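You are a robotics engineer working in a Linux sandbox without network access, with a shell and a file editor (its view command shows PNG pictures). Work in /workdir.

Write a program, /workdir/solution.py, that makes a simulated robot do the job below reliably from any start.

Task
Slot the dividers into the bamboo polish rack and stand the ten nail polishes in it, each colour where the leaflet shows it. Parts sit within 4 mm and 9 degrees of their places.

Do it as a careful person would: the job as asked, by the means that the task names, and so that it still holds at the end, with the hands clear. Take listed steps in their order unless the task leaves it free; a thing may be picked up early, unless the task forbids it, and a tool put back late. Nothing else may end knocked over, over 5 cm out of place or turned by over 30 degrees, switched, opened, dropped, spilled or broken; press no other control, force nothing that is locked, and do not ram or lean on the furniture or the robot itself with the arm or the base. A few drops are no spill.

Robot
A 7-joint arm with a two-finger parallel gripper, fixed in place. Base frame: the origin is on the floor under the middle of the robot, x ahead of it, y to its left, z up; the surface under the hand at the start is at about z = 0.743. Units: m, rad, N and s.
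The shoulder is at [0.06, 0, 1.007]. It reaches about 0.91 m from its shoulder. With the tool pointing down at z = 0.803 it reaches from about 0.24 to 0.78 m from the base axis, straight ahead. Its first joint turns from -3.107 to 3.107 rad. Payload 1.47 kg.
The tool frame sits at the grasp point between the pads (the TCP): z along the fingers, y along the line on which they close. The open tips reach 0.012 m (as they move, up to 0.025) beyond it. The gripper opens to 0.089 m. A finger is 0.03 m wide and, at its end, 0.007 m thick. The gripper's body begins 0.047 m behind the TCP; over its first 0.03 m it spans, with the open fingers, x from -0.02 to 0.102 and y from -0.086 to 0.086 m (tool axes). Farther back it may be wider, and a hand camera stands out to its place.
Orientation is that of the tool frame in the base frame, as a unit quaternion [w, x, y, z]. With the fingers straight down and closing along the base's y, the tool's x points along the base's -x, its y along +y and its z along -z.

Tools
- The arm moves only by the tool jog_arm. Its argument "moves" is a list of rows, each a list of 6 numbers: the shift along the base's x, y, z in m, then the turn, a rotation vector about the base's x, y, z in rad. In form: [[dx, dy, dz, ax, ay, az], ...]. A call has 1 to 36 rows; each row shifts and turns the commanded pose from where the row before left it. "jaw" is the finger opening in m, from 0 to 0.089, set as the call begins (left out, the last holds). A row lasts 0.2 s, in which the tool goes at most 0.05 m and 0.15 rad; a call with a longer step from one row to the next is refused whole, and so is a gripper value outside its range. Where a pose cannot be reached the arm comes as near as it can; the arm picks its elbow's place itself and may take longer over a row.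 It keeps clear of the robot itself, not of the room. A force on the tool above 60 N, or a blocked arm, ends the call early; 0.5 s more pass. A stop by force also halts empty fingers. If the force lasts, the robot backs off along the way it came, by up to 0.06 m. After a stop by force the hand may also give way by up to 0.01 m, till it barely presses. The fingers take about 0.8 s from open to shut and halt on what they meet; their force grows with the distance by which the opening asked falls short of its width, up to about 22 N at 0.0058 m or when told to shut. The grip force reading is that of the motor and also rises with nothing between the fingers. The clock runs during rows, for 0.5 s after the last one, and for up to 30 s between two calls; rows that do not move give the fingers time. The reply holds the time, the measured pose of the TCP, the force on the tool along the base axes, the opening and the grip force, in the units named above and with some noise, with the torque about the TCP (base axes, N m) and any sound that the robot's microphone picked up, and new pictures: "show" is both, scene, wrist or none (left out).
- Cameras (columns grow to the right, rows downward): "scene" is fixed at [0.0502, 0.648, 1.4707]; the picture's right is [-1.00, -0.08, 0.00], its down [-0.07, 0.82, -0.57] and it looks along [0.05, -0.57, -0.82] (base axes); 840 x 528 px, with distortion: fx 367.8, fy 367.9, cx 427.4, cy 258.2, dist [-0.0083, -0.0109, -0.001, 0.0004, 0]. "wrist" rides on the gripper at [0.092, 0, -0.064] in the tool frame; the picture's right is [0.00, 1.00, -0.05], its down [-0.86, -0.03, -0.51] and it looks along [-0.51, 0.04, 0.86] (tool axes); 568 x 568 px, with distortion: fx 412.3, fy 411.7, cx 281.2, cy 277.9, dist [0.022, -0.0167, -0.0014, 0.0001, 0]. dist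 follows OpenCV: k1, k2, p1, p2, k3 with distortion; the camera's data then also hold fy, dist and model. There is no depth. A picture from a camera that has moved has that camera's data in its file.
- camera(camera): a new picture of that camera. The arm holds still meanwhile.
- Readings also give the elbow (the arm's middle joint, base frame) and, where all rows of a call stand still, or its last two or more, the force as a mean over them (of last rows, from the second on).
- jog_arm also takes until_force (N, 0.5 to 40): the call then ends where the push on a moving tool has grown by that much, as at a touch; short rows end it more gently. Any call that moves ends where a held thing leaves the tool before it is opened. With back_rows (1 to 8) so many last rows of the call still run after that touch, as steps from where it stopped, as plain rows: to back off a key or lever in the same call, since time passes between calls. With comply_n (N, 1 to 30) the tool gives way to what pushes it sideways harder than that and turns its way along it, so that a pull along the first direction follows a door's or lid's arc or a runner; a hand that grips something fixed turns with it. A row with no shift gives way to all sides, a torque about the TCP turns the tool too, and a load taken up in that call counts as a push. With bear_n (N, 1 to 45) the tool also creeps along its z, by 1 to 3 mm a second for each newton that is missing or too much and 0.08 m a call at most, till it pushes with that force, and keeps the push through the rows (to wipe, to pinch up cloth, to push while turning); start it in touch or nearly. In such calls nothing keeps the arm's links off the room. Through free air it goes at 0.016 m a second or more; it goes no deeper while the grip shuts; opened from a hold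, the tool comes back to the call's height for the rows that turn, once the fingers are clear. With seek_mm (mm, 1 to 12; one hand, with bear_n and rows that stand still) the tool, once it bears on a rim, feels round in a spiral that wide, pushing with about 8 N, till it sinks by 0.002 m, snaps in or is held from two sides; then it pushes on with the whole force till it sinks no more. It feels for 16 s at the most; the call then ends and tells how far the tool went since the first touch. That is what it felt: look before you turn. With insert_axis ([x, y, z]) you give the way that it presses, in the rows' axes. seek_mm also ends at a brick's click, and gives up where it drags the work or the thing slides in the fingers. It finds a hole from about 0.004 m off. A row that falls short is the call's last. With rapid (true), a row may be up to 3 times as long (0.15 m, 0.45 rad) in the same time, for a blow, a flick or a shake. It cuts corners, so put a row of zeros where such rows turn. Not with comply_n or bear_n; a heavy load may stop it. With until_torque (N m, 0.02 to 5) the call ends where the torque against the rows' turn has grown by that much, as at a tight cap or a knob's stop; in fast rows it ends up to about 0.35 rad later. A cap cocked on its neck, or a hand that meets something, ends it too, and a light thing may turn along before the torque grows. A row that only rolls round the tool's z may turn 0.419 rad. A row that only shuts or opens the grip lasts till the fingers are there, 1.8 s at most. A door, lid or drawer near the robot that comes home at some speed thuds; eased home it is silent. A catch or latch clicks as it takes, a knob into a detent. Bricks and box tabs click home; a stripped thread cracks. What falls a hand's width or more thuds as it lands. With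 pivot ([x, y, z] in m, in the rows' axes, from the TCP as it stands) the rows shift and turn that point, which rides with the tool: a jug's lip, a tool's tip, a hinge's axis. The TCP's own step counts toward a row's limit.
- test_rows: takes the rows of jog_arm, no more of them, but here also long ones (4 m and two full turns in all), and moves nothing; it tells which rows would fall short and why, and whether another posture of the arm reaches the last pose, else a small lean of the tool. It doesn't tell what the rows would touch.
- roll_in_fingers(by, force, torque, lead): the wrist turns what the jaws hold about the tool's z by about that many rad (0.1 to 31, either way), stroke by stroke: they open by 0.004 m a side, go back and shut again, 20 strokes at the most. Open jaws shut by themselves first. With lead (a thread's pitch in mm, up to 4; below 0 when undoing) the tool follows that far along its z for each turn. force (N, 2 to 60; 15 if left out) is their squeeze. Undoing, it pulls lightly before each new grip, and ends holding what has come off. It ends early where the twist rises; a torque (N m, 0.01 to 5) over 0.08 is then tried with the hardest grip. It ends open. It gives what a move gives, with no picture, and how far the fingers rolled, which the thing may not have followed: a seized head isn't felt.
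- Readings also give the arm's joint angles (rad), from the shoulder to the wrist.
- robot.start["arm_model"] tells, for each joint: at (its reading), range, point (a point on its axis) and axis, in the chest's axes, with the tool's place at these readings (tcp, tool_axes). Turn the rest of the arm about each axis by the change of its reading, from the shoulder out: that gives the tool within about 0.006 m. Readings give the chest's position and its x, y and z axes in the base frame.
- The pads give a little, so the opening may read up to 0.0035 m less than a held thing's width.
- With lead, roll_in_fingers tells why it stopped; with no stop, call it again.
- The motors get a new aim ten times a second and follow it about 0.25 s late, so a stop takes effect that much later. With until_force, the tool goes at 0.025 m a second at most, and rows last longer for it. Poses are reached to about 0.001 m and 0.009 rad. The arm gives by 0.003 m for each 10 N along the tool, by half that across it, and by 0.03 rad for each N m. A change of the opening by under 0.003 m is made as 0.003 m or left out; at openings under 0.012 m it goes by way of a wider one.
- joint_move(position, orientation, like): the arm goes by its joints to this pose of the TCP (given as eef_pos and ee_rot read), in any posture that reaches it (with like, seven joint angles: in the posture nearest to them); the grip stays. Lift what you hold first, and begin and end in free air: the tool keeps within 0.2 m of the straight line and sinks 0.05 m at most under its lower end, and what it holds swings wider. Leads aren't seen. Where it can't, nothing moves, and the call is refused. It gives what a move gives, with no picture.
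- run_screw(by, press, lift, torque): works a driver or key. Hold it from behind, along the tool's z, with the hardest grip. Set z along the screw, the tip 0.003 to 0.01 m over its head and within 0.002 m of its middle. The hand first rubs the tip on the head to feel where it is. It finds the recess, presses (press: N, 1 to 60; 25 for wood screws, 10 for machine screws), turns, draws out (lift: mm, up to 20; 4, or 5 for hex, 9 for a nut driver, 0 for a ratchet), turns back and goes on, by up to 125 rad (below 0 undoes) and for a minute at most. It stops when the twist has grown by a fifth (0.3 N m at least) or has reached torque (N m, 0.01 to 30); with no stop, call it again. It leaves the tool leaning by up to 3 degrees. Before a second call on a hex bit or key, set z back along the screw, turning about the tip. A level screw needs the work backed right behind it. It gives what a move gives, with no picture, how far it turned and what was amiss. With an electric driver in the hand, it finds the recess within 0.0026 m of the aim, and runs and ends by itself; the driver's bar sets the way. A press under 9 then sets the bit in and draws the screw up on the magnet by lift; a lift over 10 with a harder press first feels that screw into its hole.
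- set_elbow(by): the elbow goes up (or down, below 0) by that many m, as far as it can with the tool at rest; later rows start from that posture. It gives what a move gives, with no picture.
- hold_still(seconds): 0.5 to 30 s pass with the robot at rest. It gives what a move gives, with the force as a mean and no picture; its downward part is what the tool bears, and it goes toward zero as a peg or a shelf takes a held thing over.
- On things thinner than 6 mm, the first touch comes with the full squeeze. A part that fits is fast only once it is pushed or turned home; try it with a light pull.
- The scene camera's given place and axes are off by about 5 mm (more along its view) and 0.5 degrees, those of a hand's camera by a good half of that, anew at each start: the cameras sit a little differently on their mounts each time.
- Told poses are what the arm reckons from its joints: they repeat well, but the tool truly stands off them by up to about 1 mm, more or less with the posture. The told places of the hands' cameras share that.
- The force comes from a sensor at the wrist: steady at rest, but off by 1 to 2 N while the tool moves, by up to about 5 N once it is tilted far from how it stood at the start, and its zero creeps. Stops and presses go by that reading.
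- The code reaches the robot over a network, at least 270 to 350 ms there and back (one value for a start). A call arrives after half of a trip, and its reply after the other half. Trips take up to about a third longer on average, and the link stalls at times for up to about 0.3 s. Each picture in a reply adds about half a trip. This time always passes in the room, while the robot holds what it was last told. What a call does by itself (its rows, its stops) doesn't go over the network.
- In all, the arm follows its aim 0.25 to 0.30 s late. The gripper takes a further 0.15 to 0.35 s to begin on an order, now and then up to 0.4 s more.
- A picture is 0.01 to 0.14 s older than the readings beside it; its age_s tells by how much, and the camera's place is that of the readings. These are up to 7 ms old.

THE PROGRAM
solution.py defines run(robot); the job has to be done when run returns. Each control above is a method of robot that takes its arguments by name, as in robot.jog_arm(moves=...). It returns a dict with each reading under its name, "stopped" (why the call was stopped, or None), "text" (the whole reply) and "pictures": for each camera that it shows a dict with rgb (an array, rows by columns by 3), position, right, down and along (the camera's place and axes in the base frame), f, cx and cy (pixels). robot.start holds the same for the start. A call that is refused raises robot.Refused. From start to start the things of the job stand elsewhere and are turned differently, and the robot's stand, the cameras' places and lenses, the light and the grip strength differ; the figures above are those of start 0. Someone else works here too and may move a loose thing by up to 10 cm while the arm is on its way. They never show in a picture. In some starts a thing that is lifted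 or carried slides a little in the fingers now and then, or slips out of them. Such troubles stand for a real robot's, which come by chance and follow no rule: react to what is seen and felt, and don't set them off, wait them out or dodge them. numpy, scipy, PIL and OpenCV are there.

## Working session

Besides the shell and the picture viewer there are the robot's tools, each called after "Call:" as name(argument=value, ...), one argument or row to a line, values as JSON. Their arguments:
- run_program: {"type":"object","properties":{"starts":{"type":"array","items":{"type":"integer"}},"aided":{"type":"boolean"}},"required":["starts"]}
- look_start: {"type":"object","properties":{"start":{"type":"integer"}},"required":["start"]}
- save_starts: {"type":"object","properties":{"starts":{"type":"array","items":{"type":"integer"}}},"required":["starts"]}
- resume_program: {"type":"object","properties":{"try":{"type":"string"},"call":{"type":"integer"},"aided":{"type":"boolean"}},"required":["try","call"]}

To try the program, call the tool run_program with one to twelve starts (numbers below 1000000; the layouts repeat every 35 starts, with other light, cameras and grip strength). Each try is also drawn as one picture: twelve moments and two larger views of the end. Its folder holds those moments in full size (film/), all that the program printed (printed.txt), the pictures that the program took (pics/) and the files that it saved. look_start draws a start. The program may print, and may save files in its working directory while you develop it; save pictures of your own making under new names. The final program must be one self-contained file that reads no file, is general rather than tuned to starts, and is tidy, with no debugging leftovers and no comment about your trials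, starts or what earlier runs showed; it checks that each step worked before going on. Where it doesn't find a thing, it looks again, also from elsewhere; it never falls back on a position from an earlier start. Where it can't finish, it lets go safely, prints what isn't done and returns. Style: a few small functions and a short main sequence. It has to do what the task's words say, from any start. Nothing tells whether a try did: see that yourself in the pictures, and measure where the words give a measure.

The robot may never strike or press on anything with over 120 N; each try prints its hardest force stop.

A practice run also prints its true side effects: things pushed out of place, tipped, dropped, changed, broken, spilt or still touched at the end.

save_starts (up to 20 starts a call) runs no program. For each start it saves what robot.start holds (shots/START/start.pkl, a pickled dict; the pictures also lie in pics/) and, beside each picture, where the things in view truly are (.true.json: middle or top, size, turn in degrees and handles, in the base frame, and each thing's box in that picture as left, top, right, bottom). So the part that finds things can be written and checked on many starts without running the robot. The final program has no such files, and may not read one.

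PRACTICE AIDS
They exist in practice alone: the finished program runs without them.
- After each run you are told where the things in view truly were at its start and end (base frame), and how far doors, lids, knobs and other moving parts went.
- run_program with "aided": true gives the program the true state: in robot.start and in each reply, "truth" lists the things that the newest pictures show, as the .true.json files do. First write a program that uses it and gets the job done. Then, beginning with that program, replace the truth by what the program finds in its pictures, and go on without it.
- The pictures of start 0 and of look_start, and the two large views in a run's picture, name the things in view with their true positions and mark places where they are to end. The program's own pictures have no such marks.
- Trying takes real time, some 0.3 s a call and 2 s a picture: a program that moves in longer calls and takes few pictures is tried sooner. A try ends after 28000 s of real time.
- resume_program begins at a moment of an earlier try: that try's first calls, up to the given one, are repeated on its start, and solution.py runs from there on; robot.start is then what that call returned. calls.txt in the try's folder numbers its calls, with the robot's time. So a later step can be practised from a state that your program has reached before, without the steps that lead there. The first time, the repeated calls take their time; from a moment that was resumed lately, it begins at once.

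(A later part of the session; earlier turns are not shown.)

```bash
cd /workdir && cat src/a_geometry.py src/b_models.py src/c_vision.py
```

```text
"""Assemble the bamboo polish rack: dividers first, then the polishes as the leaflet shows them.

Things are found by fitting their outlines to the hand camera's pictures. Poses are 4 x 4
matrices in the base frame; the pose of a part also carries the scale of the kit.
"""
import collections
import contextlib
import functools
import itertools

import cv2
import numpy as np
from scipy import ndimage
from scipy.optimize import linear_sum_assignment
from scipy.spatial import ConvexHull
from scipy.spatial.transform import Rotation

X, Y, Z = np.eye(3)


# ---------------------------------------------------------------- geometry

def pose(shift=(0, 0, 0), turn=(0, 0, 0), scale=1.0):
    matrix = np.eye(4)
    matrix[:3, :3] = cv2.Rodrigues(np.array(turn, float))[0] * scale
    matrix[:3, 3] = shift
    return matrix


def apply(matrix, points):
    return np.asarray(points) @ matrix[:3, :3].T + matrix[:3, 3]


def unit(vectors):
    return vectors / (np.linalg.norm(vectors, axis=-1, keepdims=True) + 1e-12)


def rigid(matrix):
    """The same pose without its scale."""
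    return matrix @ pose(scale=1 / np.linalg.norm(matrix[:3, 0]))


def nudged(matrix, shift=(0, 0, 0), turn=(0, 0, 0), scale=1.0):
    """The pose shifted along, and turned on the spot about, the base axes."""
    return pose(matrix[:3, 3] + shift, turn, scale) @ pose(-matrix[:3, 3]) @ matrix


def turn_between(start, end):
    return Rotation.from_matrix(rigid(end)[:3, :3] @ rigid(start)[:3, :3].T).as_rotvec()


def heading(vector):
    return np.arctan2(vector[1], vector[0])


def level(angle):
    return np.array([np.cos(angle), np.sin(angle), 0.0])


def wrapped(angle, period=2 * np.pi):
    return (angle + period / 2) % period - period / 2


def box(xs, ys, zs):
    return np.array(list(itertools.product(xs, ys, zs)), float)


class Shape:
    """A union of convex solids, with points along the edges that it really has."""

    def __init__(self, solids, spacing=0.002, crease=0.4):
        self.solids, self.corners = solids, np.vstack(solids)
        self.middle = (self.corners.min(axis=0) + self.corners.max(axis=0)) / 2
        self.radius = np.linalg.norm(self.corners, axis=1).max()
        hulls = [ConvexHull(solid) for solid in solids]
        self.planes = [np.unique(hull.equations.round(7), axis=0) for hull in hulls]
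        samples = np.concatenate([self.along_edges(hull, spacing) for hull in hulls])
        points, _, one, two = samples.transpose(1, 0, 2)
        sides = [self.distance(points + 1e-4 * unit(way)) < -1e-6 for way in (one - two, two - one, one + two)]
        real = (np.sum(sides, axis=0) == 0) | (sides[2] & (sides[0] ^ sides[1]))
        self.points, self.tangents, self.one, self.two = samples[real].transpose(1, 0, 2)
        self.sharp = np.sum(self.one * self.two, axis=1) < crease

    @staticmethod
    def along_edges(hull, spacing):
        samples = []
        for face, neighbours in enumerate(hull.neighbors):
            for corner, other in enumerate(neighbours):
                one, two = hull.equations[[face, other], :3]
                if other > face and one @ two < 0.9999:
                    a, b = hull.points[np.delete(hull.simplices[face], corner)]
                    count = max(1, round(np.linalg.norm((b - a) / spacing)))
                    samples += [(a + (b - a) * (k + 0.5) / count, unit(b - a), one, two) for k in range(count)]
        return np.array(samples)

    def distance(self, points):
        """About how far the points are outside the shape."""
        return np.min([(points @ p[:, :3].T + p[:, 3]).max(axis=-1) for p in self.planes], axis=0)

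    def hides(self, points, eye, margin=-1e-4):
        """Which points the shape, grown by the margin, hides from the eye."""
        hidden = np.zeros(len(points), bool)
        for planes in self.planes:
            near = points @ planes[:, :3].T + planes[:, 3] - margin
            slope = planes[:, :3] @ eye + planes[:, 3] - margin - near + 1e-12
            cross = -near / slope
            hidden |= np.where(slope < 0, cross, 0).max(axis=1).clip(0) < np.where(slope > 0, cross, 1).min(axis=1).clip(None, 1)
        return hidden

    def outline(self, eye):
        """The indices of the edge points that show from the eye."""
        ray = eye - self.points
        one, two = np.sum(ray * self.one, axis=1) > 0, np.sum(ray * self.two, axis=1) > 0
        index = np.flatnonzero((one ^ two) | (one & two & self.sharp))
        return index[~self.hides(self.points[index], eye)]


# ---------------------------------------------------------------- the kit at scale 1, and the hand

PITCH = 0.03665
RACK_X, RACK_Y, RACK_TOP, RACK_FLOOR = 0.099, 0.0441, 0.034, 0.010
WALL, LINER = 0.006, 0.003
GROOVE, MOUTH, MOUTH_DEPTH = 0.0038, 0.0068, 0.004
LONG, SHORT, DIVIDER_TOP, THICK = 0.0925, 0.0376, 0.036, 0.003
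CROSSINGS = PITCH * np.array([-1.5, -0.5, 0.5, 1.5])
CELLS = PITCH * np.array([(column, row, 0) for row in (0.5, -0.5) for column in range(-2, 3)])
BODY, BODY_TOP, NECK, CAP_TOP, CAP = 0.0153, 0.037, 0.043, 0.0778, 0.0145
TRAY_HALVES, TRAY_TOP, TRAY_SLOT = (0.12, 0.115), 0.015, 0.004
PLAN_SCALE, PLAN_TILT, PLAN_HEIGHT = 0.694, np.radians(60), 0.06


def comb(half, slots, across, bottom, top):
    """The teeth of a strip along x whose slots widen at the top."""
    def teeth(width, zs):
        cuts = np.r_[-half, np.add.outer(slots, [-width / 2, width / 2]).ravel(), half]
        return [box(cut, across, zs) for cut in cuts.reshape(-1, 2)]
    shoulder = top - np.sign(top - bottom) * MOUTH_DEPTH
    return [np.vstack(pair) for pair in zip(teeth(GROOVE, (bottom, shoulder)), teeth(MOUTH, [top]))]


def frame_solids(wall):
    x, y, up = RACK_X - wall, RACK_Y - wall, (RACK_FLOOR, RACK_TOP)
    solids = [box((-RACK_X, RACK_X), (-RACK_Y, RACK_Y), (0, RACK_FLOOR))]
    for side in (-1, 1):
        solids += [box((-RACK_X, RACK_X), (side * y, side * RACK_Y), up), box((side * x, side * RACK_X), (-y, y), up)]
    return solids


def rack_solids():
    x, y, up, solids = RACK_X - WALL, RACK_Y - WALL, (RACK_FLOOR, RACK_TOP), frame_solids(WALL)
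    for side in (-1, 1):
        solids += comb(x, CROSSINGS, (side * (y - LINER), side * y), *up)
        solids += [tooth[:, [1, 0, 2]] for tooth in comb(y - LINER, [0], (side * (x - LINER), side * x), *up)]
    return solids


def divider_solids(half, slots, slotted_edge):
    """A slotted strip whose lower edge tapers."""
    faces, middle, edge = (-THICK / 2, THICK / 2), DIVIDER_TOP / 2, np.array([half - 0.001, 0.0005, 0])
    solids = [box((-half, half), faces, (middle, DIVIDER_TOP - slotted_edge))] + comb(half, slots, faces, middle, slotted_edge)
    return [np.vstack([solid.clip((-1, -1, 0.003)), solid[solid[:, 2] == 0].clip(-edge, edge)]) for solid in solids]


def octagon(half, z):
    long, short = (-half, half), (-0.75 * half, 0.75 * half)
    return np.vstack([box(long, short, [z]), box(short, long, [z])])


def circle(radius, z, count=24):
    return np.array([radius * level(2 * np.pi * k / count) + z * Z for k in range(count)])


RACK = Shape(rack_solids())
RACK_SKETCH = Shape(frame_solids(WALL + LINER), 0.012)
TRAY = Shape([np.vstack([circle(0.012, 0) + corner for corner in box((-0.108, 0.108), (-0.103, 0.103), (0, TRAY_TOP))])], 0.006)
LONG_DIVIDER = Shape(divider_solids(LONG, CROSSINGS, DIVIDER_TOP), (0.005, 0.001, 0.002))
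SHORT_DIVIDER = Shape(divider_solids(SHORT, [0], 0), (0.005, 0.001, 0.002))
BOTTLE_CAP = Shape([np.vstack([circle(0.0079, NECK), circle(0.0066, CAP_TOP)])])
BOTTLE = Shape([np.vstack([octagon(0.0117, 0), octagon(BODY, 0.0036), octagon(BODY, BODY_TOP), octagon(0.0095, NECK)]),
                BOTTLE_CAP.corners])
PLAN = Shape([box((-RACK_X, RACK_X), (-RACK_Y, RACK_Y), (-0.001, 0))]
             + [np.vstack([octagon(0.0158, 0), octagon(0.0158, 0.0004)]) + cell for cell in CELLS]
             + [np.vstack([circle(0.007, 0.0004, 12), circle(0.007, 0.0008, 12)]) + cell for cell in CELLS], 0.006)
LEAFLET = Shape([box((-0.5, 0.13), (-0.11, 0.34), (-0.06, 0.005))], 0.1)
PALM = Shape([np.vstack([box((-0.02, 0.02), (-0.055, 0.055), [-0.055]), circle(0.046, -0.15, 12), circle(0.048, -0.29, 12)]),
              box((0.068, 0.117), (-0.028, 0.028), (-0.098, -0.053)), box((0.03, 0.08), (-0.01, 0.01), (-0.12, -0.085)),
              box((-0.056, -0.03), (-0.02, 0.02), (-0.135, -0.085))], 0.015)

DIVIDERS = (LONG_DIVIDER, SHORT_DIVIDER)
IN_HAND = {BOTTLE: BOTTLE, **{shape: Shape(shape.solids, (0.02, 0.0007, 0.02), 0.99) for shape in DIVIDERS}}
KIT = {TRAY: 2, LONG_DIVIDER: 1, SHORT_DIVIDER: 4, BOTTLE: 10}
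Seat = collections.namedtuple("Seat", "name step shape pose")
SEATS = ([Seat("the long divider", 0, LONG_DIVIDER, pose(Z * RACK_FLOOR))]
         + [Seat(f"short divider {k + 1}", 1, SHORT_DIVIDER, pose((x, 0, RACK_FLOOR), Z * np.pi / 2)) for k, x in enumerate(CROSSINGS)]
         + [Seat(f"polish {k % 5 + 1} of the {('back', 'front')[k // 5]} row", 2 + k // 5, BOTTLE, pose(cell + Z * RACK_FLOOR))
            for k, cell in enumerate(CELLS)])


def fingertip(gap):
    """How far the fingertips reach beyond the TCP at this opening."""
    return np.interp(gap, [0, 0.02, 0.05, 0.07, 0.089], [0.0248, 0.0247, 0.0222, 0.018, 0.0115])


def finger_solids(gap):
    tip, half = fingertip(gap), gap / 2
    finger = [box((-0.015, 0.015), (half, half + 0.007), (tip, tip - 0.02)),
              box((-0.016, 0.016), (half, half + 0.0125), (tip - 0.019, tip - 0.045)),
              np.vstack([box((-0.018, 0.018), (half, half + width), [tip - back]) for width, back in ((0.019, 0.043), (0.043, 0.062), (0.048, 0.08))])]
    return finger + [solid * [1, -1, 1] for solid in finger]


# ---------------------------------------------------------------- pictures and outline fitting

TILE = 0.08
COLOUR_AXES = np.array([[0.40, 0.40, 0.40], [1.0, -1.0, 0.0], [0.55, 0.55, -1.1]], np.float32)


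def sample(image, pixels):
    flat = np.asarray(pixels, np.float32).reshape(-1, 2)
    grid = np.resize(flat, (-(-len(flat) // 1024) or 1, 1024, 2))
    values = cv2.remap(image, grid, None, cv2.INTER_LINEAR, borderMode=cv2.BORDER_REPLICATE)
    return values.reshape(-1, *image.shape[2:])[:len(flat)].reshape(pixels.shape[:-1] + image.shape[2:])


class View:
    """A picture of the hand camera; `mount` corrects the place that is told for that camera."""

    def __init__(self, picture, tool, gap, mount):
        axes = Rotation.from_matrix(np.column_stack([picture[key] for key in ("right", "down", "along")]))
        self.told, self.tool, self.mount = pose(picture["position"], axes.as_rotvec()), tool, mount
        self.lens = np.array([[picture["f"], 0, picture["cx"]], [0, picture.get("fy", picture["f"]), picture["cy"]], [0, 0, 1]])
        rgb, distortion = np.ascontiguousarray(picture["rgb"]), np.array(picture.get("dist", np.zeros(5)), float)
        source = cv2.initUndistortRectifyMap(self.lens, distortion, None, self.lens, rgb.shape[1::-1], cv2.CV_32FC2)[0]
        self.rgb = cv2.remap(rgb, source, None, cv2.INTER_CUBIC, borderMode=cv2.BORDER_REPLICATE)
        self.tones = cv2.GaussianBlur(self.rgb.astype(np.float32), (0, 0), 0.7) @ COLOUR_AXES.T
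        inside = np.all((source > 2) & (source < np.subtract(rgb.shape[1::-1], 3)), axis=2)
        self.free = np.pad(inside[2:-2, 2:-2], 2).astype(np.float32)
        self.cover(finger_solids(gap), tool, 14)

    @property
    def camera(self):
        return self.told @ self.mount

    @property
    def eye(self):
        return self.camera[:3, 3]

    def cover(self, solids, place, margin):
        """Mark the part of the picture that these solids fill."""
        for solid in solids:
            rim = cv2.convexHull(self.project(apply(place, solid)).astype(np.int32))
            cv2.fillConvexPoly(self.free, rim, 0)
            cv2.polylines(self.free, [rim], True, 0, 2 * margin)

    def project(self, points):
        local = apply(np.linalg.inv(self.camera), points) @ self.lens.T
        return (local[..., :2] / np.maximum(local[..., 2:], 1e-3)).clip(-5000, 5000)

    def shows(self, points):
        return sample(self.free, self.project(points)) > 0.99

    def sees(self, points, others):
        """Which of the points are in the picture with none of the other things before them."""
        seen = self.shows(points)
        for shape, place in others if len(points) else []:
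            if np.linalg.norm((points - place[:3, 3])[:, :2], axis=1).min() < shape.radius + 0.04:
                back = np.linalg.inv(place)
                seen &= ~shape.hides(apply(back, points), apply(back, self.eye), 0.0008)
        return seen

    def outline(self, shape, place, others=()):
        """The shape's edge points that show, in its own frame, with their pixels and the normals there."""
        index = shape.outline(apply(np.linalg.inv(place), self.eye))
        index = index[self.sees(apply(place, shape.points[index]), others)]
        points = shape.points[index]
        pixels = self.project(apply(place, points))
        along = unit(self.project(apply(place, points + 1e-4 * shape.tangents[index])) - pixels)
        return points, pixels, along[:, ::-1] * [1, -1]

    def profiles(self, pixels, normals, offsets):
        """The contrast across each edge point at these offsets."""
        along = normals[:, None, ::-1] * [1, -1]
        spots = pixels[:, None] + offsets[:, None] * normals[:, None]
        ahead, behind = (sum(sample(self.tones, spots + side * normals[:, None] + k * along) for k in (-1.5, 0, 1.5)) / 3
                         for side in (0.75, -0.75))
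        light = (ahead + behind)[..., 0].mean(axis=1, keepdims=True) / 2
        return np.linalg.norm(ahead - behind, axis=-1) / (light + 40)

    def nearest_edges(self, pixels, normals, reach):
        """How far along its normal each point is from the likeliest edge, and how clear that edge is."""
        offsets = np.arange(-np.ceil(2 * reach) - 1, np.ceil(2 * reach) + 1.1, 0.5)
        contrast = self.profiles(pixels, normals, offsets)
        left, middle, right = contrast[:, :-2], contrast[:, 1:-1], contrast[:, 2:]
        clear = (middle >= left) * (middle > right) * middle ** 2 / (middle ** 2 + 0.04 ** 2)
        best = np.arange(len(pixels)), np.argmax(clear * np.exp(-0.5 * (offsets[1:-1] / reach) ** 2), axis=1)
        vertex = (left - right)[best] / (2 * (left - 2 * middle + right)[best] - 1e-9)
        return offsets[1:-1][best[1]] + 0.5 * vertex.clip(-1, 1), clear[best]

    def edge_maps(self):
        """For each of eight directions, at half size: how much more of an edge lies near a pixel than all around it."""
        across, down = (cv2.Sobel(self.tones, -1, *order, scale=0.19) for order in ((1, 0), (0, 1)))
        light = cv2.blur(self.tones[..., 0], (9, 9)) + 40
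        contrast = np.array([np.linalg.norm(across * np.cos(a) + down * np.sin(a), axis=2) for a in np.arange(8) * np.pi / 8]) / light
        clear = contrast ** 2 / (contrast ** 2 + 0.07 ** 2) * (contrast / (contrast.max(axis=0) + 1e-6)) ** 6 * self.free
        spread = [cv2.pyrDown(cv2.blur(cv2.dilate(layer.astype(np.float32), np.ones((5, 5))), (5, 5))) for layer in clear]
        return np.array([np.pad((layer - cv2.blur(layer, (25, 25)))[1:-1, 1:-1], 1) for layer in spread])

    def likeness(self, shape, place, shifts):
        """How well the shape's outline meets edges after each of these shifts."""
        index = shape.outline(apply(np.linalg.inv(place), self.eye))
        index = index[::1 + len(index) // 70]
        points = apply(place, shape.points[index])
        along = self.project(points + 1e-4 * shape.tangents[index] @ place[:3, :3].T) - self.project(points)
        layers = np.round(heading(along.T) * 8 / np.pi + 4).astype(int) % 8
        to_picture = self.lens @ self.camera[:3, :3].T
        local = (to_picture @ (points - self.eye).T).astype(np.float32)[:, :, None] + (to_picture @ shifts.T).astype(np.float32)[:, None]
        _, height, width = self.edge_maps.shape
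        column, row = (local[:2] / (2 * local[2]) + 0.5).astype(np.int32)
        return self.edge_maps.take((layers[:, None] * height + row.clip(0, height - 1)) * width + column.clip(0, width - 1)).mean(axis=0)


def fit(shape, views, model, spreads, reaches=(5, 3, 2, 1.5, 1), others=()):
    """The parameters, near zero by their spreads, with which the shape lies on the views' edges.

    model(parameters, view) gives the shape's pose and that of the view's camera."""
    spreads = np.array(spreads, float)
    x = np.zeros(len(spreads))
    for reach in reaches:
        rows, misses, weights = [], [], []
        for view in views:
            def seen(values):
                place, camera = model(values * spreads, view)
                return view.camera @ np.linalg.inv(camera) @ place
            points, pixels, normals = view.outline(shape, seen(x), others)
            if len(points):
                miss, clear = view.nearest_edges(pixels, normals, reach)
                moved = [view.project(apply(seen(x + step), points)) - pixels for step in 1e-3 * np.eye(len(x))]
                rows.append(np.sum(np.array(moved) * normals, axis=2).T / 1e-3)
                misses.append(miss)
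                weights.append(clear)
        if not rows:
            break
        rows, misses, weights = np.vstack(rows), np.hstack(misses), np.hstack(weights)
        step = np.zeros(len(x))
        for width in reach * np.array([2, 1, 0.6, 0.4, 0.4]):
            weighted = rows.T * weights / (1 + ((misses - rows @ step) / width) ** 2)
            step = np.linalg.solve(weighted @ rows + np.eye(len(x)), weighted @ misses - x)
        x += step
    return x * spreads


def agreement(shape, place, views, others=()):
    """The share of the shape's outline that lies on clear edges."""
    total, count = 0.0, 10
    for view in views:
        points, pixels, normals = view.outline(shape, place, others)
        if len(points):
            miss, clear = view.nearest_edges(pixels, normals, 1.5)
            total, count = total + np.sum(clear * np.exp(-0.5 * (miss / 1.2) ** 2)), count + len(points)
    return total / count


def best_views(views, points, count):
    """The views that show most of the points, from nearest by and nearest to their middle."""
    middle, ranks = points.mean(axis=0), {}
    for view in views:
        share = view.shows(points).mean()
        if share > 0.35:
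            aside = np.linalg.norm(view.project(middle) - view.lens[:2, 2] * [1, 0.8])
            ranks[view] = np.linalg.norm(view.eye - middle) * (400 + aside) / share ** 3
    return sorted(ranks, key=ranks.get)[:count]


def sweep(shape, stances, views, tiles):
    """The likeliest pose of each stance on each quarter of each tile, the best first."""
    ticks = np.arange(0.002, TILE / 2, 0.004)
    shifts, found = box((-TILE / 2, 0), (-TILE / 2, 0), [0])[:, None] + box(ticks, ticks, [0]), []
    for tile in tiles:
        near = best_views(views, tile + circle(max(TILE / 2, 0.8 * shape.radius), 0.02, 8), 3)
        for stance in stances if near else []:
            scores = sum(view.likeness(shape, pose(tile) @ stance, shifts.reshape(-1, 3)) for view in near) / (len(near) + 0.5)
            found += [(row.max(), tile + quarter[row.argmax()], stance) for quarter, row in zip(shifts, scores.reshape(4, -1))]
    return [pose(spot) @ stance for _, spot, stance in sorted(found, key=lambda entry: -entry[0])[:2000]]


def refit(shape, place, views, spreads, reaches=(7, 5, 3, 2, 1.5, 1), others=()):
    """The pose fitted to the views, as far as the spreads of its shift, turn and scale allow."""
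    free = np.eye(7)[np.flatnonzero(spreads)]

    def model(values, view=None):
        change = values @ free
        return nudged(place, change[:3], change[3:6], 1 + change[6]), view and view.camera
    return model(fit(shape, views, model, free @ spreads, reaches, others))[0]


def relocate(shape, place, views, others):
    """The best of the poses near this one on the same support, and its agreement."""
    poses = [refit(shape, pose(shift) @ place, views, (0.003, 0.003, 0, 0, 0, 0.04, 0), (5, 3, 2, 1.5, 1), others)
             for shift in [0 * Z, *circle(0.0035, 0, 6)]]
    return max(((agreement(shape, near, views, others), near) for near in poses), key=lambda pair: pair[0])


def search(shape, stances, views, tiles, spreads, tries, others=(), possible=lambda place: True):
    """Fitted poses of the shape with their agreement, the best first."""
    tried, found = [], []
    for place in sweep(shape, stances, views, tiles):
        middle = apply(place, shape.middle)
        if len(found) < tries and sum(np.linalg.norm(middle - other) < 0.02 for other in tried) < 3 and possible(place):
            near = best_views(views, apply(place, shape.corners), 4)
            place = refit(shape, place, near, spreads, others=others)
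            tried.append(middle)
            found.append((agreement(shape, place, near, others), place))
    return sorted(found, key=lambda pair: -pair[0])
```

```bash
cd /workdir && cat src/d_arm.py src/e_scene.py
```

```text
# ---------------------------------------------------------------- the arm

SHOULDER = np.array([0.06, 0.0, 1.007])
UPPER_ARM, FOREARM, WRIST_OFFSET, TOOL_LENGTH = 0.2977, 0.3512, 0.076, 0.247
UPPER_BEND, FORE_BEND = 0.1773, 0.2225
REACH, OPEN, TABLE = 0.643, 0.089, 0.743
CAMERA, SIGHT = np.array([0.09, 0.0, -0.066]), unit(np.array([-0.42, 0.0, 0.907]))


class Trouble(Exception):
    """A step did not work out."""


def azimuth(point):
    return heading(point - SHOULDER)


def around(radius, facing, z):
    return SHOULDER * [1, 1, 0] + radius * level(facing) + z * Z


def tool_pose(point, facing, lean=0.0, side=0.0):
    """The tool pointing down, its camera toward `facing`; its tip leans that way by `lean` and across it by `side`."""
    return pose(point, Z * facing) @ pose(turn=X * side) @ pose(turn=-Y * lean) @ pose(turn=X * np.pi)


def wrist(tool):
    """The wrist's centre as seen from the shoulder."""
    behind = tool[:3, 3] - TOOL_LENGTH * tool[:3, 2] - SHOULDER
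    return behind - WRIST_OFFSET * unit(behind - tool[:3, 2] * (behind @ tool[:3, 2]))


def stretch(tool):
    return np.linalg.norm(wrist(tool))


def posture(tool):
    """Rough joint angles for this pose, with the elbow up."""
    centre, span = wrist(tool), stretch(tool)
    elbow = np.arccos(np.clip((span ** 2 - UPPER_ARM ** 2 - FOREARM ** 2) / (2 * UPPER_ARM * FOREARM), -1, 1))
    upper = np.arccos(centre[2] / span) - np.arctan2(FOREARM * np.sin(elbow), UPPER_ARM + FOREARM * np.cos(elbow))
    forearm = pose(turn=Z * heading(centre)) @ pose(turn=Y * (upper + elbow + FORE_BEND))
    x, y, z = tool[:3, 2] @ forearm[:3, :3]
    twist = wrapped(np.arctan2(y, x), np.pi)
    bend = np.arctan2(x * np.cos(twist) + y * np.sin(twist), z)
    roll = heading(-tool[:3, 0] @ (forearm @ pose(turn=Z * twist) @ pose(turn=Y * bend))[:3, :3])
    return [heading(centre), upper - UPPER_BEND, 0.0, elbow + UPPER_BEND + FORE_BEND, twist, bend, roll]


def within_reach(tool):
    """The pose, drawn toward the robot as far as that is needed."""
    for _ in range(100):
        if stretch(tool) <= REACH:
            break
        tool = nudged(tool, -0.002 * level(heading(wrist(tool))))
    return tool


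def way_out(tool):
    """The steepest way up along the pads."""
    return unit(Z - tool[:3, 1] * tool[2, 1])


def hand_points(gap):
    return np.vstack([PALM.points, finger_points(round(gap, 3))])


@functools.lru_cache
def finger_points(gap):
    return np.vstack([Shape(finger_solids(gap), 0.005).points] + finger_solids(gap))


def rows_between(start, goal, step):
    move = np.r_[goal[:3, 3] - start[:3, 3], turn_between(start, goal)]
    count = int(max(1, np.ceil(np.linalg.norm(move[:3]) / step), np.ceil(np.linalg.norm(move[3:]) / min(0.12, 10 * step))))
    return [(move / count).tolist()] * count


class Arm:
    """The robot with its latest readings. `load` is the part that it carries, and `held` its pose in the tool's frame."""

    def __init__(self, robot):
        self.robot, self.mount, self.safe_height = robot, np.eye(4), TABLE + 0.15
        self.load = self.held = None
        self.note(robot.start)

    def note(self, reply):
        w, x, y, z = reply["ee_rot"]
        self.tool = pose(reply["eef_pos"], Rotation.from_quat([x, y, z, w]).as_rotvec())
        self.gap, self.stopped = reply["finger_gap"], reply["stopped"]
        if self.load is not None and self.gap < 0.001:
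            self.load = None
            raise Trouble("a part slipped out of the fingers")

    def look(self):
        return View(self.robot.camera(camera="wrist")["pictures"]["wrist"], self.tool, self.gap, self.mount)

    def jaw(self, gap):
        self.note(self.robot.jog_arm(moves=[[0.0] * 6], jaw=float(gap)))

    def pinch(self):
        """Shut the fingers with their tips resting on what is just below them."""
        self.feel(nudged(self.tool, -Z * 0.012), 2.5)
        self.note(self.robot.jog_arm(moves=[[0.0] * 6] * 8, jaw=0.0, bear_n=2.0))

    def feel(self, goal, force=4.0):
        """Go slowly to the pose or to the first touch; gives the distance that is left."""
        self.note(self.robot.jog_arm(moves=rows_between(self.tool, goal, 0.003)[:36], until_force=force))
        return np.linalg.norm(goal[:3, 3] - self.tool[:3, 3])

    def jog(self, *goals, step=0.02):
        """Go straight from pose to pose."""
        rows = [row for pair in zip((self.tool,) + goals, goals) for row in rows_between(*pair, step)]
        for first in range(0, len(rows), 36):
            self.note(self.robot.jog_arm(moves=rows[first:first + 36]))
            if self.stopped:
                raise Trouble(f"the arm was stopped: {self.stopped}")

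    def swing(self, goal):
        """Go by the joints to the pose; False if the arm knows no way there."""
        x, y, z, w = Rotation.from_matrix(goal[:3, :3]).as_quat().tolist()
        try:
            self.note(self.robot.joint_move(position=goal[:3, 3].tolist(), orientation=[w, x, y, z], like=np.array(posture(goal)).tolist()))
        except self.robot.Refused:
            return False
        if self.stopped:
            raise Trouble(f"the arm was stopped: {self.stopped}")
        return True

    def way_up(self, tool):
        """Poses from this one up to where hand and load clear all that stands on the table."""
        points = hand_points(self.gap) if self.load is None else np.vstack([hand_points(self.gap), apply(self.held, self.load.shape.corners)])
        rise = max(0, self.safe_height - apply(tool, points)[:, 2].min())
        return [tool] + [within_reach(nudged(tool, Z * up)) for up in np.linspace(0, rise, int(1.9 + rise / 0.04))[1:]]

    def rise(self):
        self.jog(*self.way_up(self.tool)[1:])

    def travel(self, goal):
        """Go up, over and down to the pose; where the arm knows no direct way, with the tool upright in between."""
        def upright(tool):
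            return self.way_up(within_reach(tool_pose(tool[:3, 3], heading(tool[:3, 1]) + np.pi / 2)))[-1]
        way = self.way_up(goal)[::-1]
        self.rise()
        if not self.swing(way[0]):
            self.jog(upright(self.tool))
            if not self.swing(upright(way[0])):
                raise Trouble("the arm finds no way to a pose")
        self.jog(*way)

    def approach(self, tool, height):
        """Go to this height over the pose: straight if the hand is over it already."""
        goal = within_reach(nudged(tool, way_out(tool) * height))
        aside = np.cross((goal - self.tool)[:3, 3], way_out(tool))
        if np.linalg.norm(aside) < 0.03 and np.linalg.norm(turn_between(self.tool, goal)) < 0.3:
            self.jog(goal)
        else:
            self.travel(goal)

    def look_at(self, point, distance, side=0.0, lean=0.0):
        """A picture of the point, with the camera `side` rad round from beyond it and the tool leaning outward."""
        for outward in np.arange(lean, 1.2, 0.05):
            tool = nudged(tool_pose(point, azimuth(point) + side), turn=np.cross(level(azimuth(point)), Z) * outward)
            tool = tool @ pose(-CAMERA - SIGHT * distance)
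            if stretch(tool) < REACH - 0.02:
                break
        self.travel(self.way_up(within_reach(tool))[-1])
        return self.look()


# ---------------------------------------------------------------- what stands where

ON_ITS_SUPPORT = (0.01, 0.01, 0, 0, 0, 0.1, 0)
ANY_WAY = (0.005, 0.005, 0.005, 0.1, 0.1, 0.1, 0)
FLAT = pose(turn=X * np.pi / 2)


def turned(count, period, scale, tilt=np.eye(4)):
    """Stances with this tilt, turned in even steps about the vertical."""
    return [pose(turn=Z * period * k / count, scale=scale) @ tilt for k in range(count)]


def resting(shape, turn):
    """The pose in which the shape, turned like this, rests with its middle over the origin."""
    return pose(-apply(turn, shape.middle) * [1, 1, 0] - Z * apply(turn, shape.corners)[:, 2].min()) @ turn


def stands(place):
    return rigid(place)[2, 2] > 0.8


def sector(z, near, far, facing, half_angle):
    """The tiles in a sector round the robot."""
    ticks = np.arange(-1.2, 1.2, TILE)
    tiles = box(ticks, ticks, [z])
    radii = np.hypot(*(tiles - SHOULDER).T[:2])
    return tiles[(radii > near) & (radii < far) & (abs(wrapped(heading((tiles - SHOULDER).T) - facing)) < half_angle)]


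def paint(views, points, others=()):
    """The colour at these points, as the better lit views show it."""
    seen = [(view, points[view.sees(points, others)]) for view in best_views(views, points, 5)]
    colours = [np.median(sample(view.rgb, view.project(spots)), axis=0) for view, spots in seen if len(spots) > 0.15 * len(points)]
    return np.mean(sorted(colours, key=sum)[len(colours) // 2:] or [np.zeros(3)], axis=0)


def colour_costs(wanted, seen):
    """How unlike each wanted colour each seen one is, where each set has a light of its own."""
    def tints(colours):
        red, green, blue = (colours / np.mean(colours, axis=0)).T
        hue = np.c_[red - green, 0.4 * (green - blue)]
        return np.c_[hue / (np.linalg.norm(hue, axis=1, keepdims=True) + 0.2), 0.4 * np.log(red + green + blue + 0.3)]
    return np.sum((tints(wanted)[:, None] - tints(seen)) ** 2, axis=2)


class Thing:
    """Something on the table. A part has the number of the seat that is its `goal`, and of the `seat` it sits in."""

    def __init__(self, shape, place, seat=None):
        self.shape, self.pose, self.seat, self.goal, self.colour, self.moves = shape, place, seat, None, None, 0


class Scene:
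    """The rack, the trays, the leaflet and the parts as last seen, and the poses in which the hand met something."""

    def __init__(self, rack):
        self.rack, self.table, self.scale = rack, rack[2, 3], np.linalg.norm(rack[:3, 0])
        self.facing, self.things, self.bumps, self.wanted = azimuth(rack[:3, 3]), [], [], None
        self.known = ConvexHull(np.vstack([apply(rack, RACK.corners), SHOULDER + circle(0.3, 0)])[:, :2])

    def all(self, shape):
        return [thing for thing in self.things if thing.shape is shape]

    def loose(self, *shapes):
        return [thing for shape in shapes for thing in self.all(shape) if thing.seat is None]

    def obstacles(self, without=None):
        return [(RACK, self.rack)] + [(thing.shape, thing.pose) for thing in self.things if thing is not without]

    def open_seats(self):
        return [k for k in range(len(SEATS)) if not any(thing.seat == thing.goal == k for thing in self.things)]

    def move_rack(self, rack):
        for thing in self.things:
            if thing.seat is not None:
                thing.pose = rack @ np.linalg.inv(self.rack) @ thing.pose
        self.rack = rack

    def follow_rack(self, views):
        """Bring the rack's pose up to date; False if the views do not show it near where it was."""
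        score, rack = relocate(RACK, self.rack, views, self.obstacles()[1:])
        if score > 0.5:
            self.move_rack(rack)
        return score > 0.5

    def search_rack(self, views):
        stances = [nudged(pose(-self.rack[:3, 3]) @ self.rack, turn=Z * turn) for turn in degrees(-60, 61, 4)]
        tiles = self.rack[:3, 3] + box(*[TILE * np.arange(-1.5, 2)] * 2, [0])
        for score, rack in search(RACK_SKETCH, stances, views, tiles, ON_ITS_SUPPORT, 15)[:1]:
            if score > 0.35:
                self.move_rack(rack)

    def beyond(self, points):
        """How far the points reach out of the part of the table that is known."""
        return np.max(points[:, :2] @ self.known.equations[:, :2].T + self.known.equations[:, 2] - 0.04, initial=0)

    def free_spots(self, bottle):
        """The roomiest spots on the trays."""
        ticks = np.linspace(-0.07, 0.07, 5)
        spots = np.vstack([apply(tray.pose, box(ticks, ticks, [TRAY_TOP])) for tray in self.all(TRAY)] or [np.zeros((0, 3))])
        taken = np.vstack([apply(place, shape.points) for shape, place in self.obstacles(None if stands(bottle.pose) else bottle) if shape is not TRAY])
        room = np.linalg.norm(spots[:, None, :2] - taken[:, :2], axis=2).min(axis=1).clip(0, 0.09)
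        chosen = []
        for k in np.argsort(0.2 * abs(np.hypot(*(spots - SHOULDER).T[:2]) - 0.55) - room):
            if room[k] > 0.04 and all(np.linalg.norm(spots[k] - spot) > 0.06 for spot in chosen):
                chosen.append(spots[k])
        return chosen[:4]

    def ledges(self, divider):
        """The free poses in which the divider lies on a tray with its upper edge jutting out."""
        poses = [tray.pose @ pose(turn=Z * side * np.pi / 2) @ pose((along, 0.004 - TRAY_HALVES[1 - side % 2], TRAY_TOP)) @ resting(divider.shape, FLAT)
                 for tray in self.all(TRAY) for side in range(4) for along in (-0.06, 0, 0.06)]
        return [place for place in poses if all(
            shape is TRAY or shape.distance(apply(np.linalg.inv(there) @ place, divider.shape.points)).min() > 0.006
            for shape, there in self.obstacles(divider))]

    def support(self, points):
        """The height of the table or the tray under each point."""
        on_trays = sum(TRAY.distance(apply(np.linalg.inv(tray.pose), points) * [1, 1, 0] + TRAY.middle) < 0.001 for tray in self.all(TRAY))
        return self.table + on_trays * TRAY_TOP * self.scale

    def possible(self, shape, place):
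        """Whether a thing could be like this: resting on something, and not inside anything."""
        points = apply(place, np.vstack([shape.points[::5], shape.corners] + [solid.mean(axis=0) for solid in shape.solids]))
        slotted = shape in DIVIDERS and abs(place[2, 1]) < 0.3
        gaps = [points[:, 2].min() - self.table]
        for other, there in self.obstacles():
            if np.linalg.norm((there - place)[:3, 3]) < other.radius + shape.radius:
                gap = other.distance(apply(np.linalg.inv(there), points + Z * (TRAY_TOP - TRAY_SLOT) * (slotted and other is TRAY))).min()
                gaps.append(gap - 0.004 * (shape in DIVIDERS and other in DIVIDERS))
        return -0.004 < min(gaps) < 0.005

    def missing(self, shape):
        return KIT[shape] - len(self.all(shape))

    def gather(self, shapes, stances, views, least):
        """Add the missing things of these shapes that the views show with at least this agreement."""
        found, tiles = [], sector(self.table, 0.25, 0.97, self.facing, 1.15)
        for shape in filter(self.missing, shapes):
            possible, others = functools.partial(self.possible, shape), self.obstacles()
            for score, place in search(shape, stances, views, tiles, ON_ITS_SUPPORT, 12 + 4 * self.missing(shape), others, possible):
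                found.append((score, shape, place))
                if 0.4 < score < 0.78 and shape is not TRAY:
                    near = best_views(views, apply(place, shape.corners), 4)
                    tilted = refit(shape, place, near, ANY_WAY, (7, 5, 4, 3, 2, 1.5, 1), others)
                    found.append((agreement(shape, tilted, near, others) - 0.08, shape, tilted))
        for score, shape, place in sorted(found, key=lambda entry: -entry[0]):
            if score > least and self.missing(shape) and self.possible(shape, place):
                self.things.append(Thing(shape, place))

    def stances(self, shape, tilt, count, period=2 * np.pi):
        """The ways in which the shape, tilted like this, can rest on the table or on a tray."""
        return [pose(Z * up * self.scale) @ stance for stance in turned(count, period, self.scale, resting(shape, tilt)) for up in (0, TRAY_TOP)]

    def find_parts(self, views, least):
        """Look for what is still missing, upright things first; True once all is found."""
        self.gather([TRAY], turned(45, np.pi, self.scale), views, least - 0.08)
        slotted = [pose(Z * TRAY_SLOT, Z * heading(tray.pose[:3, axis]), self.scale) for tray in self.all(TRAY) for axis in (0, 1)]
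        self.gather(DIVIDERS, slotted, views, least)
        self.gather([BOTTLE], self.stances(BOTTLE, np.eye(4), 6, np.pi / 2), views, least)
        for roll in (0, np.pi / 4):
            self.gather([BOTTLE], self.stances(BOTTLE, FLAT @ pose(turn=Z * roll), 30), views, least)
        for tilt in np.radians([90, 60, 120, 25]):
            self.gather(DIVIDERS, self.stances(SHORT_DIVIDER, pose(turn=X * tilt), 72), views, least)
        self.known = ConvexHull(np.vstack([self.known.points] + [apply(t.pose, t.shape.corners)[:, :2] for t in self.loose(TRAY, BOTTLE)]))
        for bottle in self.all(BOTTLE):
            bottle.colour = self.colour(bottle, views) if bottle.colour is None else bottle.colour
        return not any(self.missing(seat.shape) for seat in SEATS)

    def check_seat(self, number, views):
        """Note whether the views show a part sitting right in this seat."""
        seat, home = SEATS[number], self.rack @ SEATS[number].pose
        part = next((thing for thing in self.things if thing.seat == number), Thing(seat.shape, home, number))
        others = self.obstacles(part)
        part.pose = refit(seat.shape, home, views, (0.001, 0.001, 0.003, 0.02, 0.02, 0.03, 0), (4, 3, 2, 1.5, 1), others)
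        off = np.linalg.norm(apply(part.pose - home, seat.shape.middle))
        sits = agreement(seat.shape, part.pose, views, others) > 0.57 and off < 0.0035 and np.linalg.norm(turn_between(home, part.pose)) < 0.15
        self.things = [thing for thing in self.things if thing is not part] + [part] * bool(sits)

    def assign_goals(self):
        """Give each bottle the seat of its colour, and each divider a free one of its kind."""
        bottles = self.all(BOTTLE)
        if bottles:
            for cell, k in zip(*linear_sum_assignment(colour_costs(self.wanted, np.array([bottle.colour for bottle in bottles])))):
                bottles[k].goal = len(SEATS) - len(CELLS) + cell
        for shape in DIVIDERS:
            free = [k for k, seat in enumerate(SEATS) if seat.shape is shape and all(thing.seat != k for thing in self.things)]
            for divider in self.all(shape):
                divider.goal = free.pop(0) if divider.seat is None else divider.seat

    def read_leaflet(self, views):
        """Note the ten colours in the leaflet's view from above, the back row first, if the views show it."""
        stances = [pose(turn=Z * (self.facing + turn)) @ pose(turn=X * PLAN_TILT, scale=PLAN_SCALE) for turn in degrees(-138, -40, 8)]
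        tiles = sector(self.table + PLAN_HEIGHT, 0.6, 1.2, self.facing, 0.7)
        for score, plan in search(PLAN, stances, views, tiles, (0.02, 0.02, 0.003, 0.03, 0.03, 0.1, 0.01), 12)[:1]:
            if score > 0.72:
                self.things.append(Thing(LEAFLET, plan))
                self.wanted = np.array([paint(views, apply(plan, cell + circle(0.012, 0))) for cell in CELLS])

    def colour(self, bottle, views):
        inside = box((-0.007, 0, 0.007), (-0.007, 0, 0.007), (0.012, 0.02, 0.028, 0.034))
        return paint(views, apply(bottle.pose, inside), self.obstacles(bottle) + [(BOTTLE_CAP, bottle.pose)])

    def label_signs(self, rack, views):
        """Above zero where the views show the dark label on this pose's front wall, below zero where they show bare wood."""
        spots = apply(rack, box((-0.0265, 0.0265, -0.036, 0.036), [-RACK_Y], np.linspace(0.014, 0.025, 6)))
        signs = 0.0
        for view in views:
            slant = unit(spots.mean(axis=0) - view.eye) @ unit(rack[:3, 1])
            seen = view.sees(spots, self.obstacles()[1:]).reshape(2, -1).all(axis=0)
            if slant > 0.2 and seen.any():
                label, wood = sample(view.tones, view.project(spots))[:, 0].reshape(2, -1)[:, seen]
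                signs += slant ** 2 * seen.mean() * np.clip(0.85 - np.median(label / (wood + 1e-3)), -0.15, 0.15)
        return signs
```

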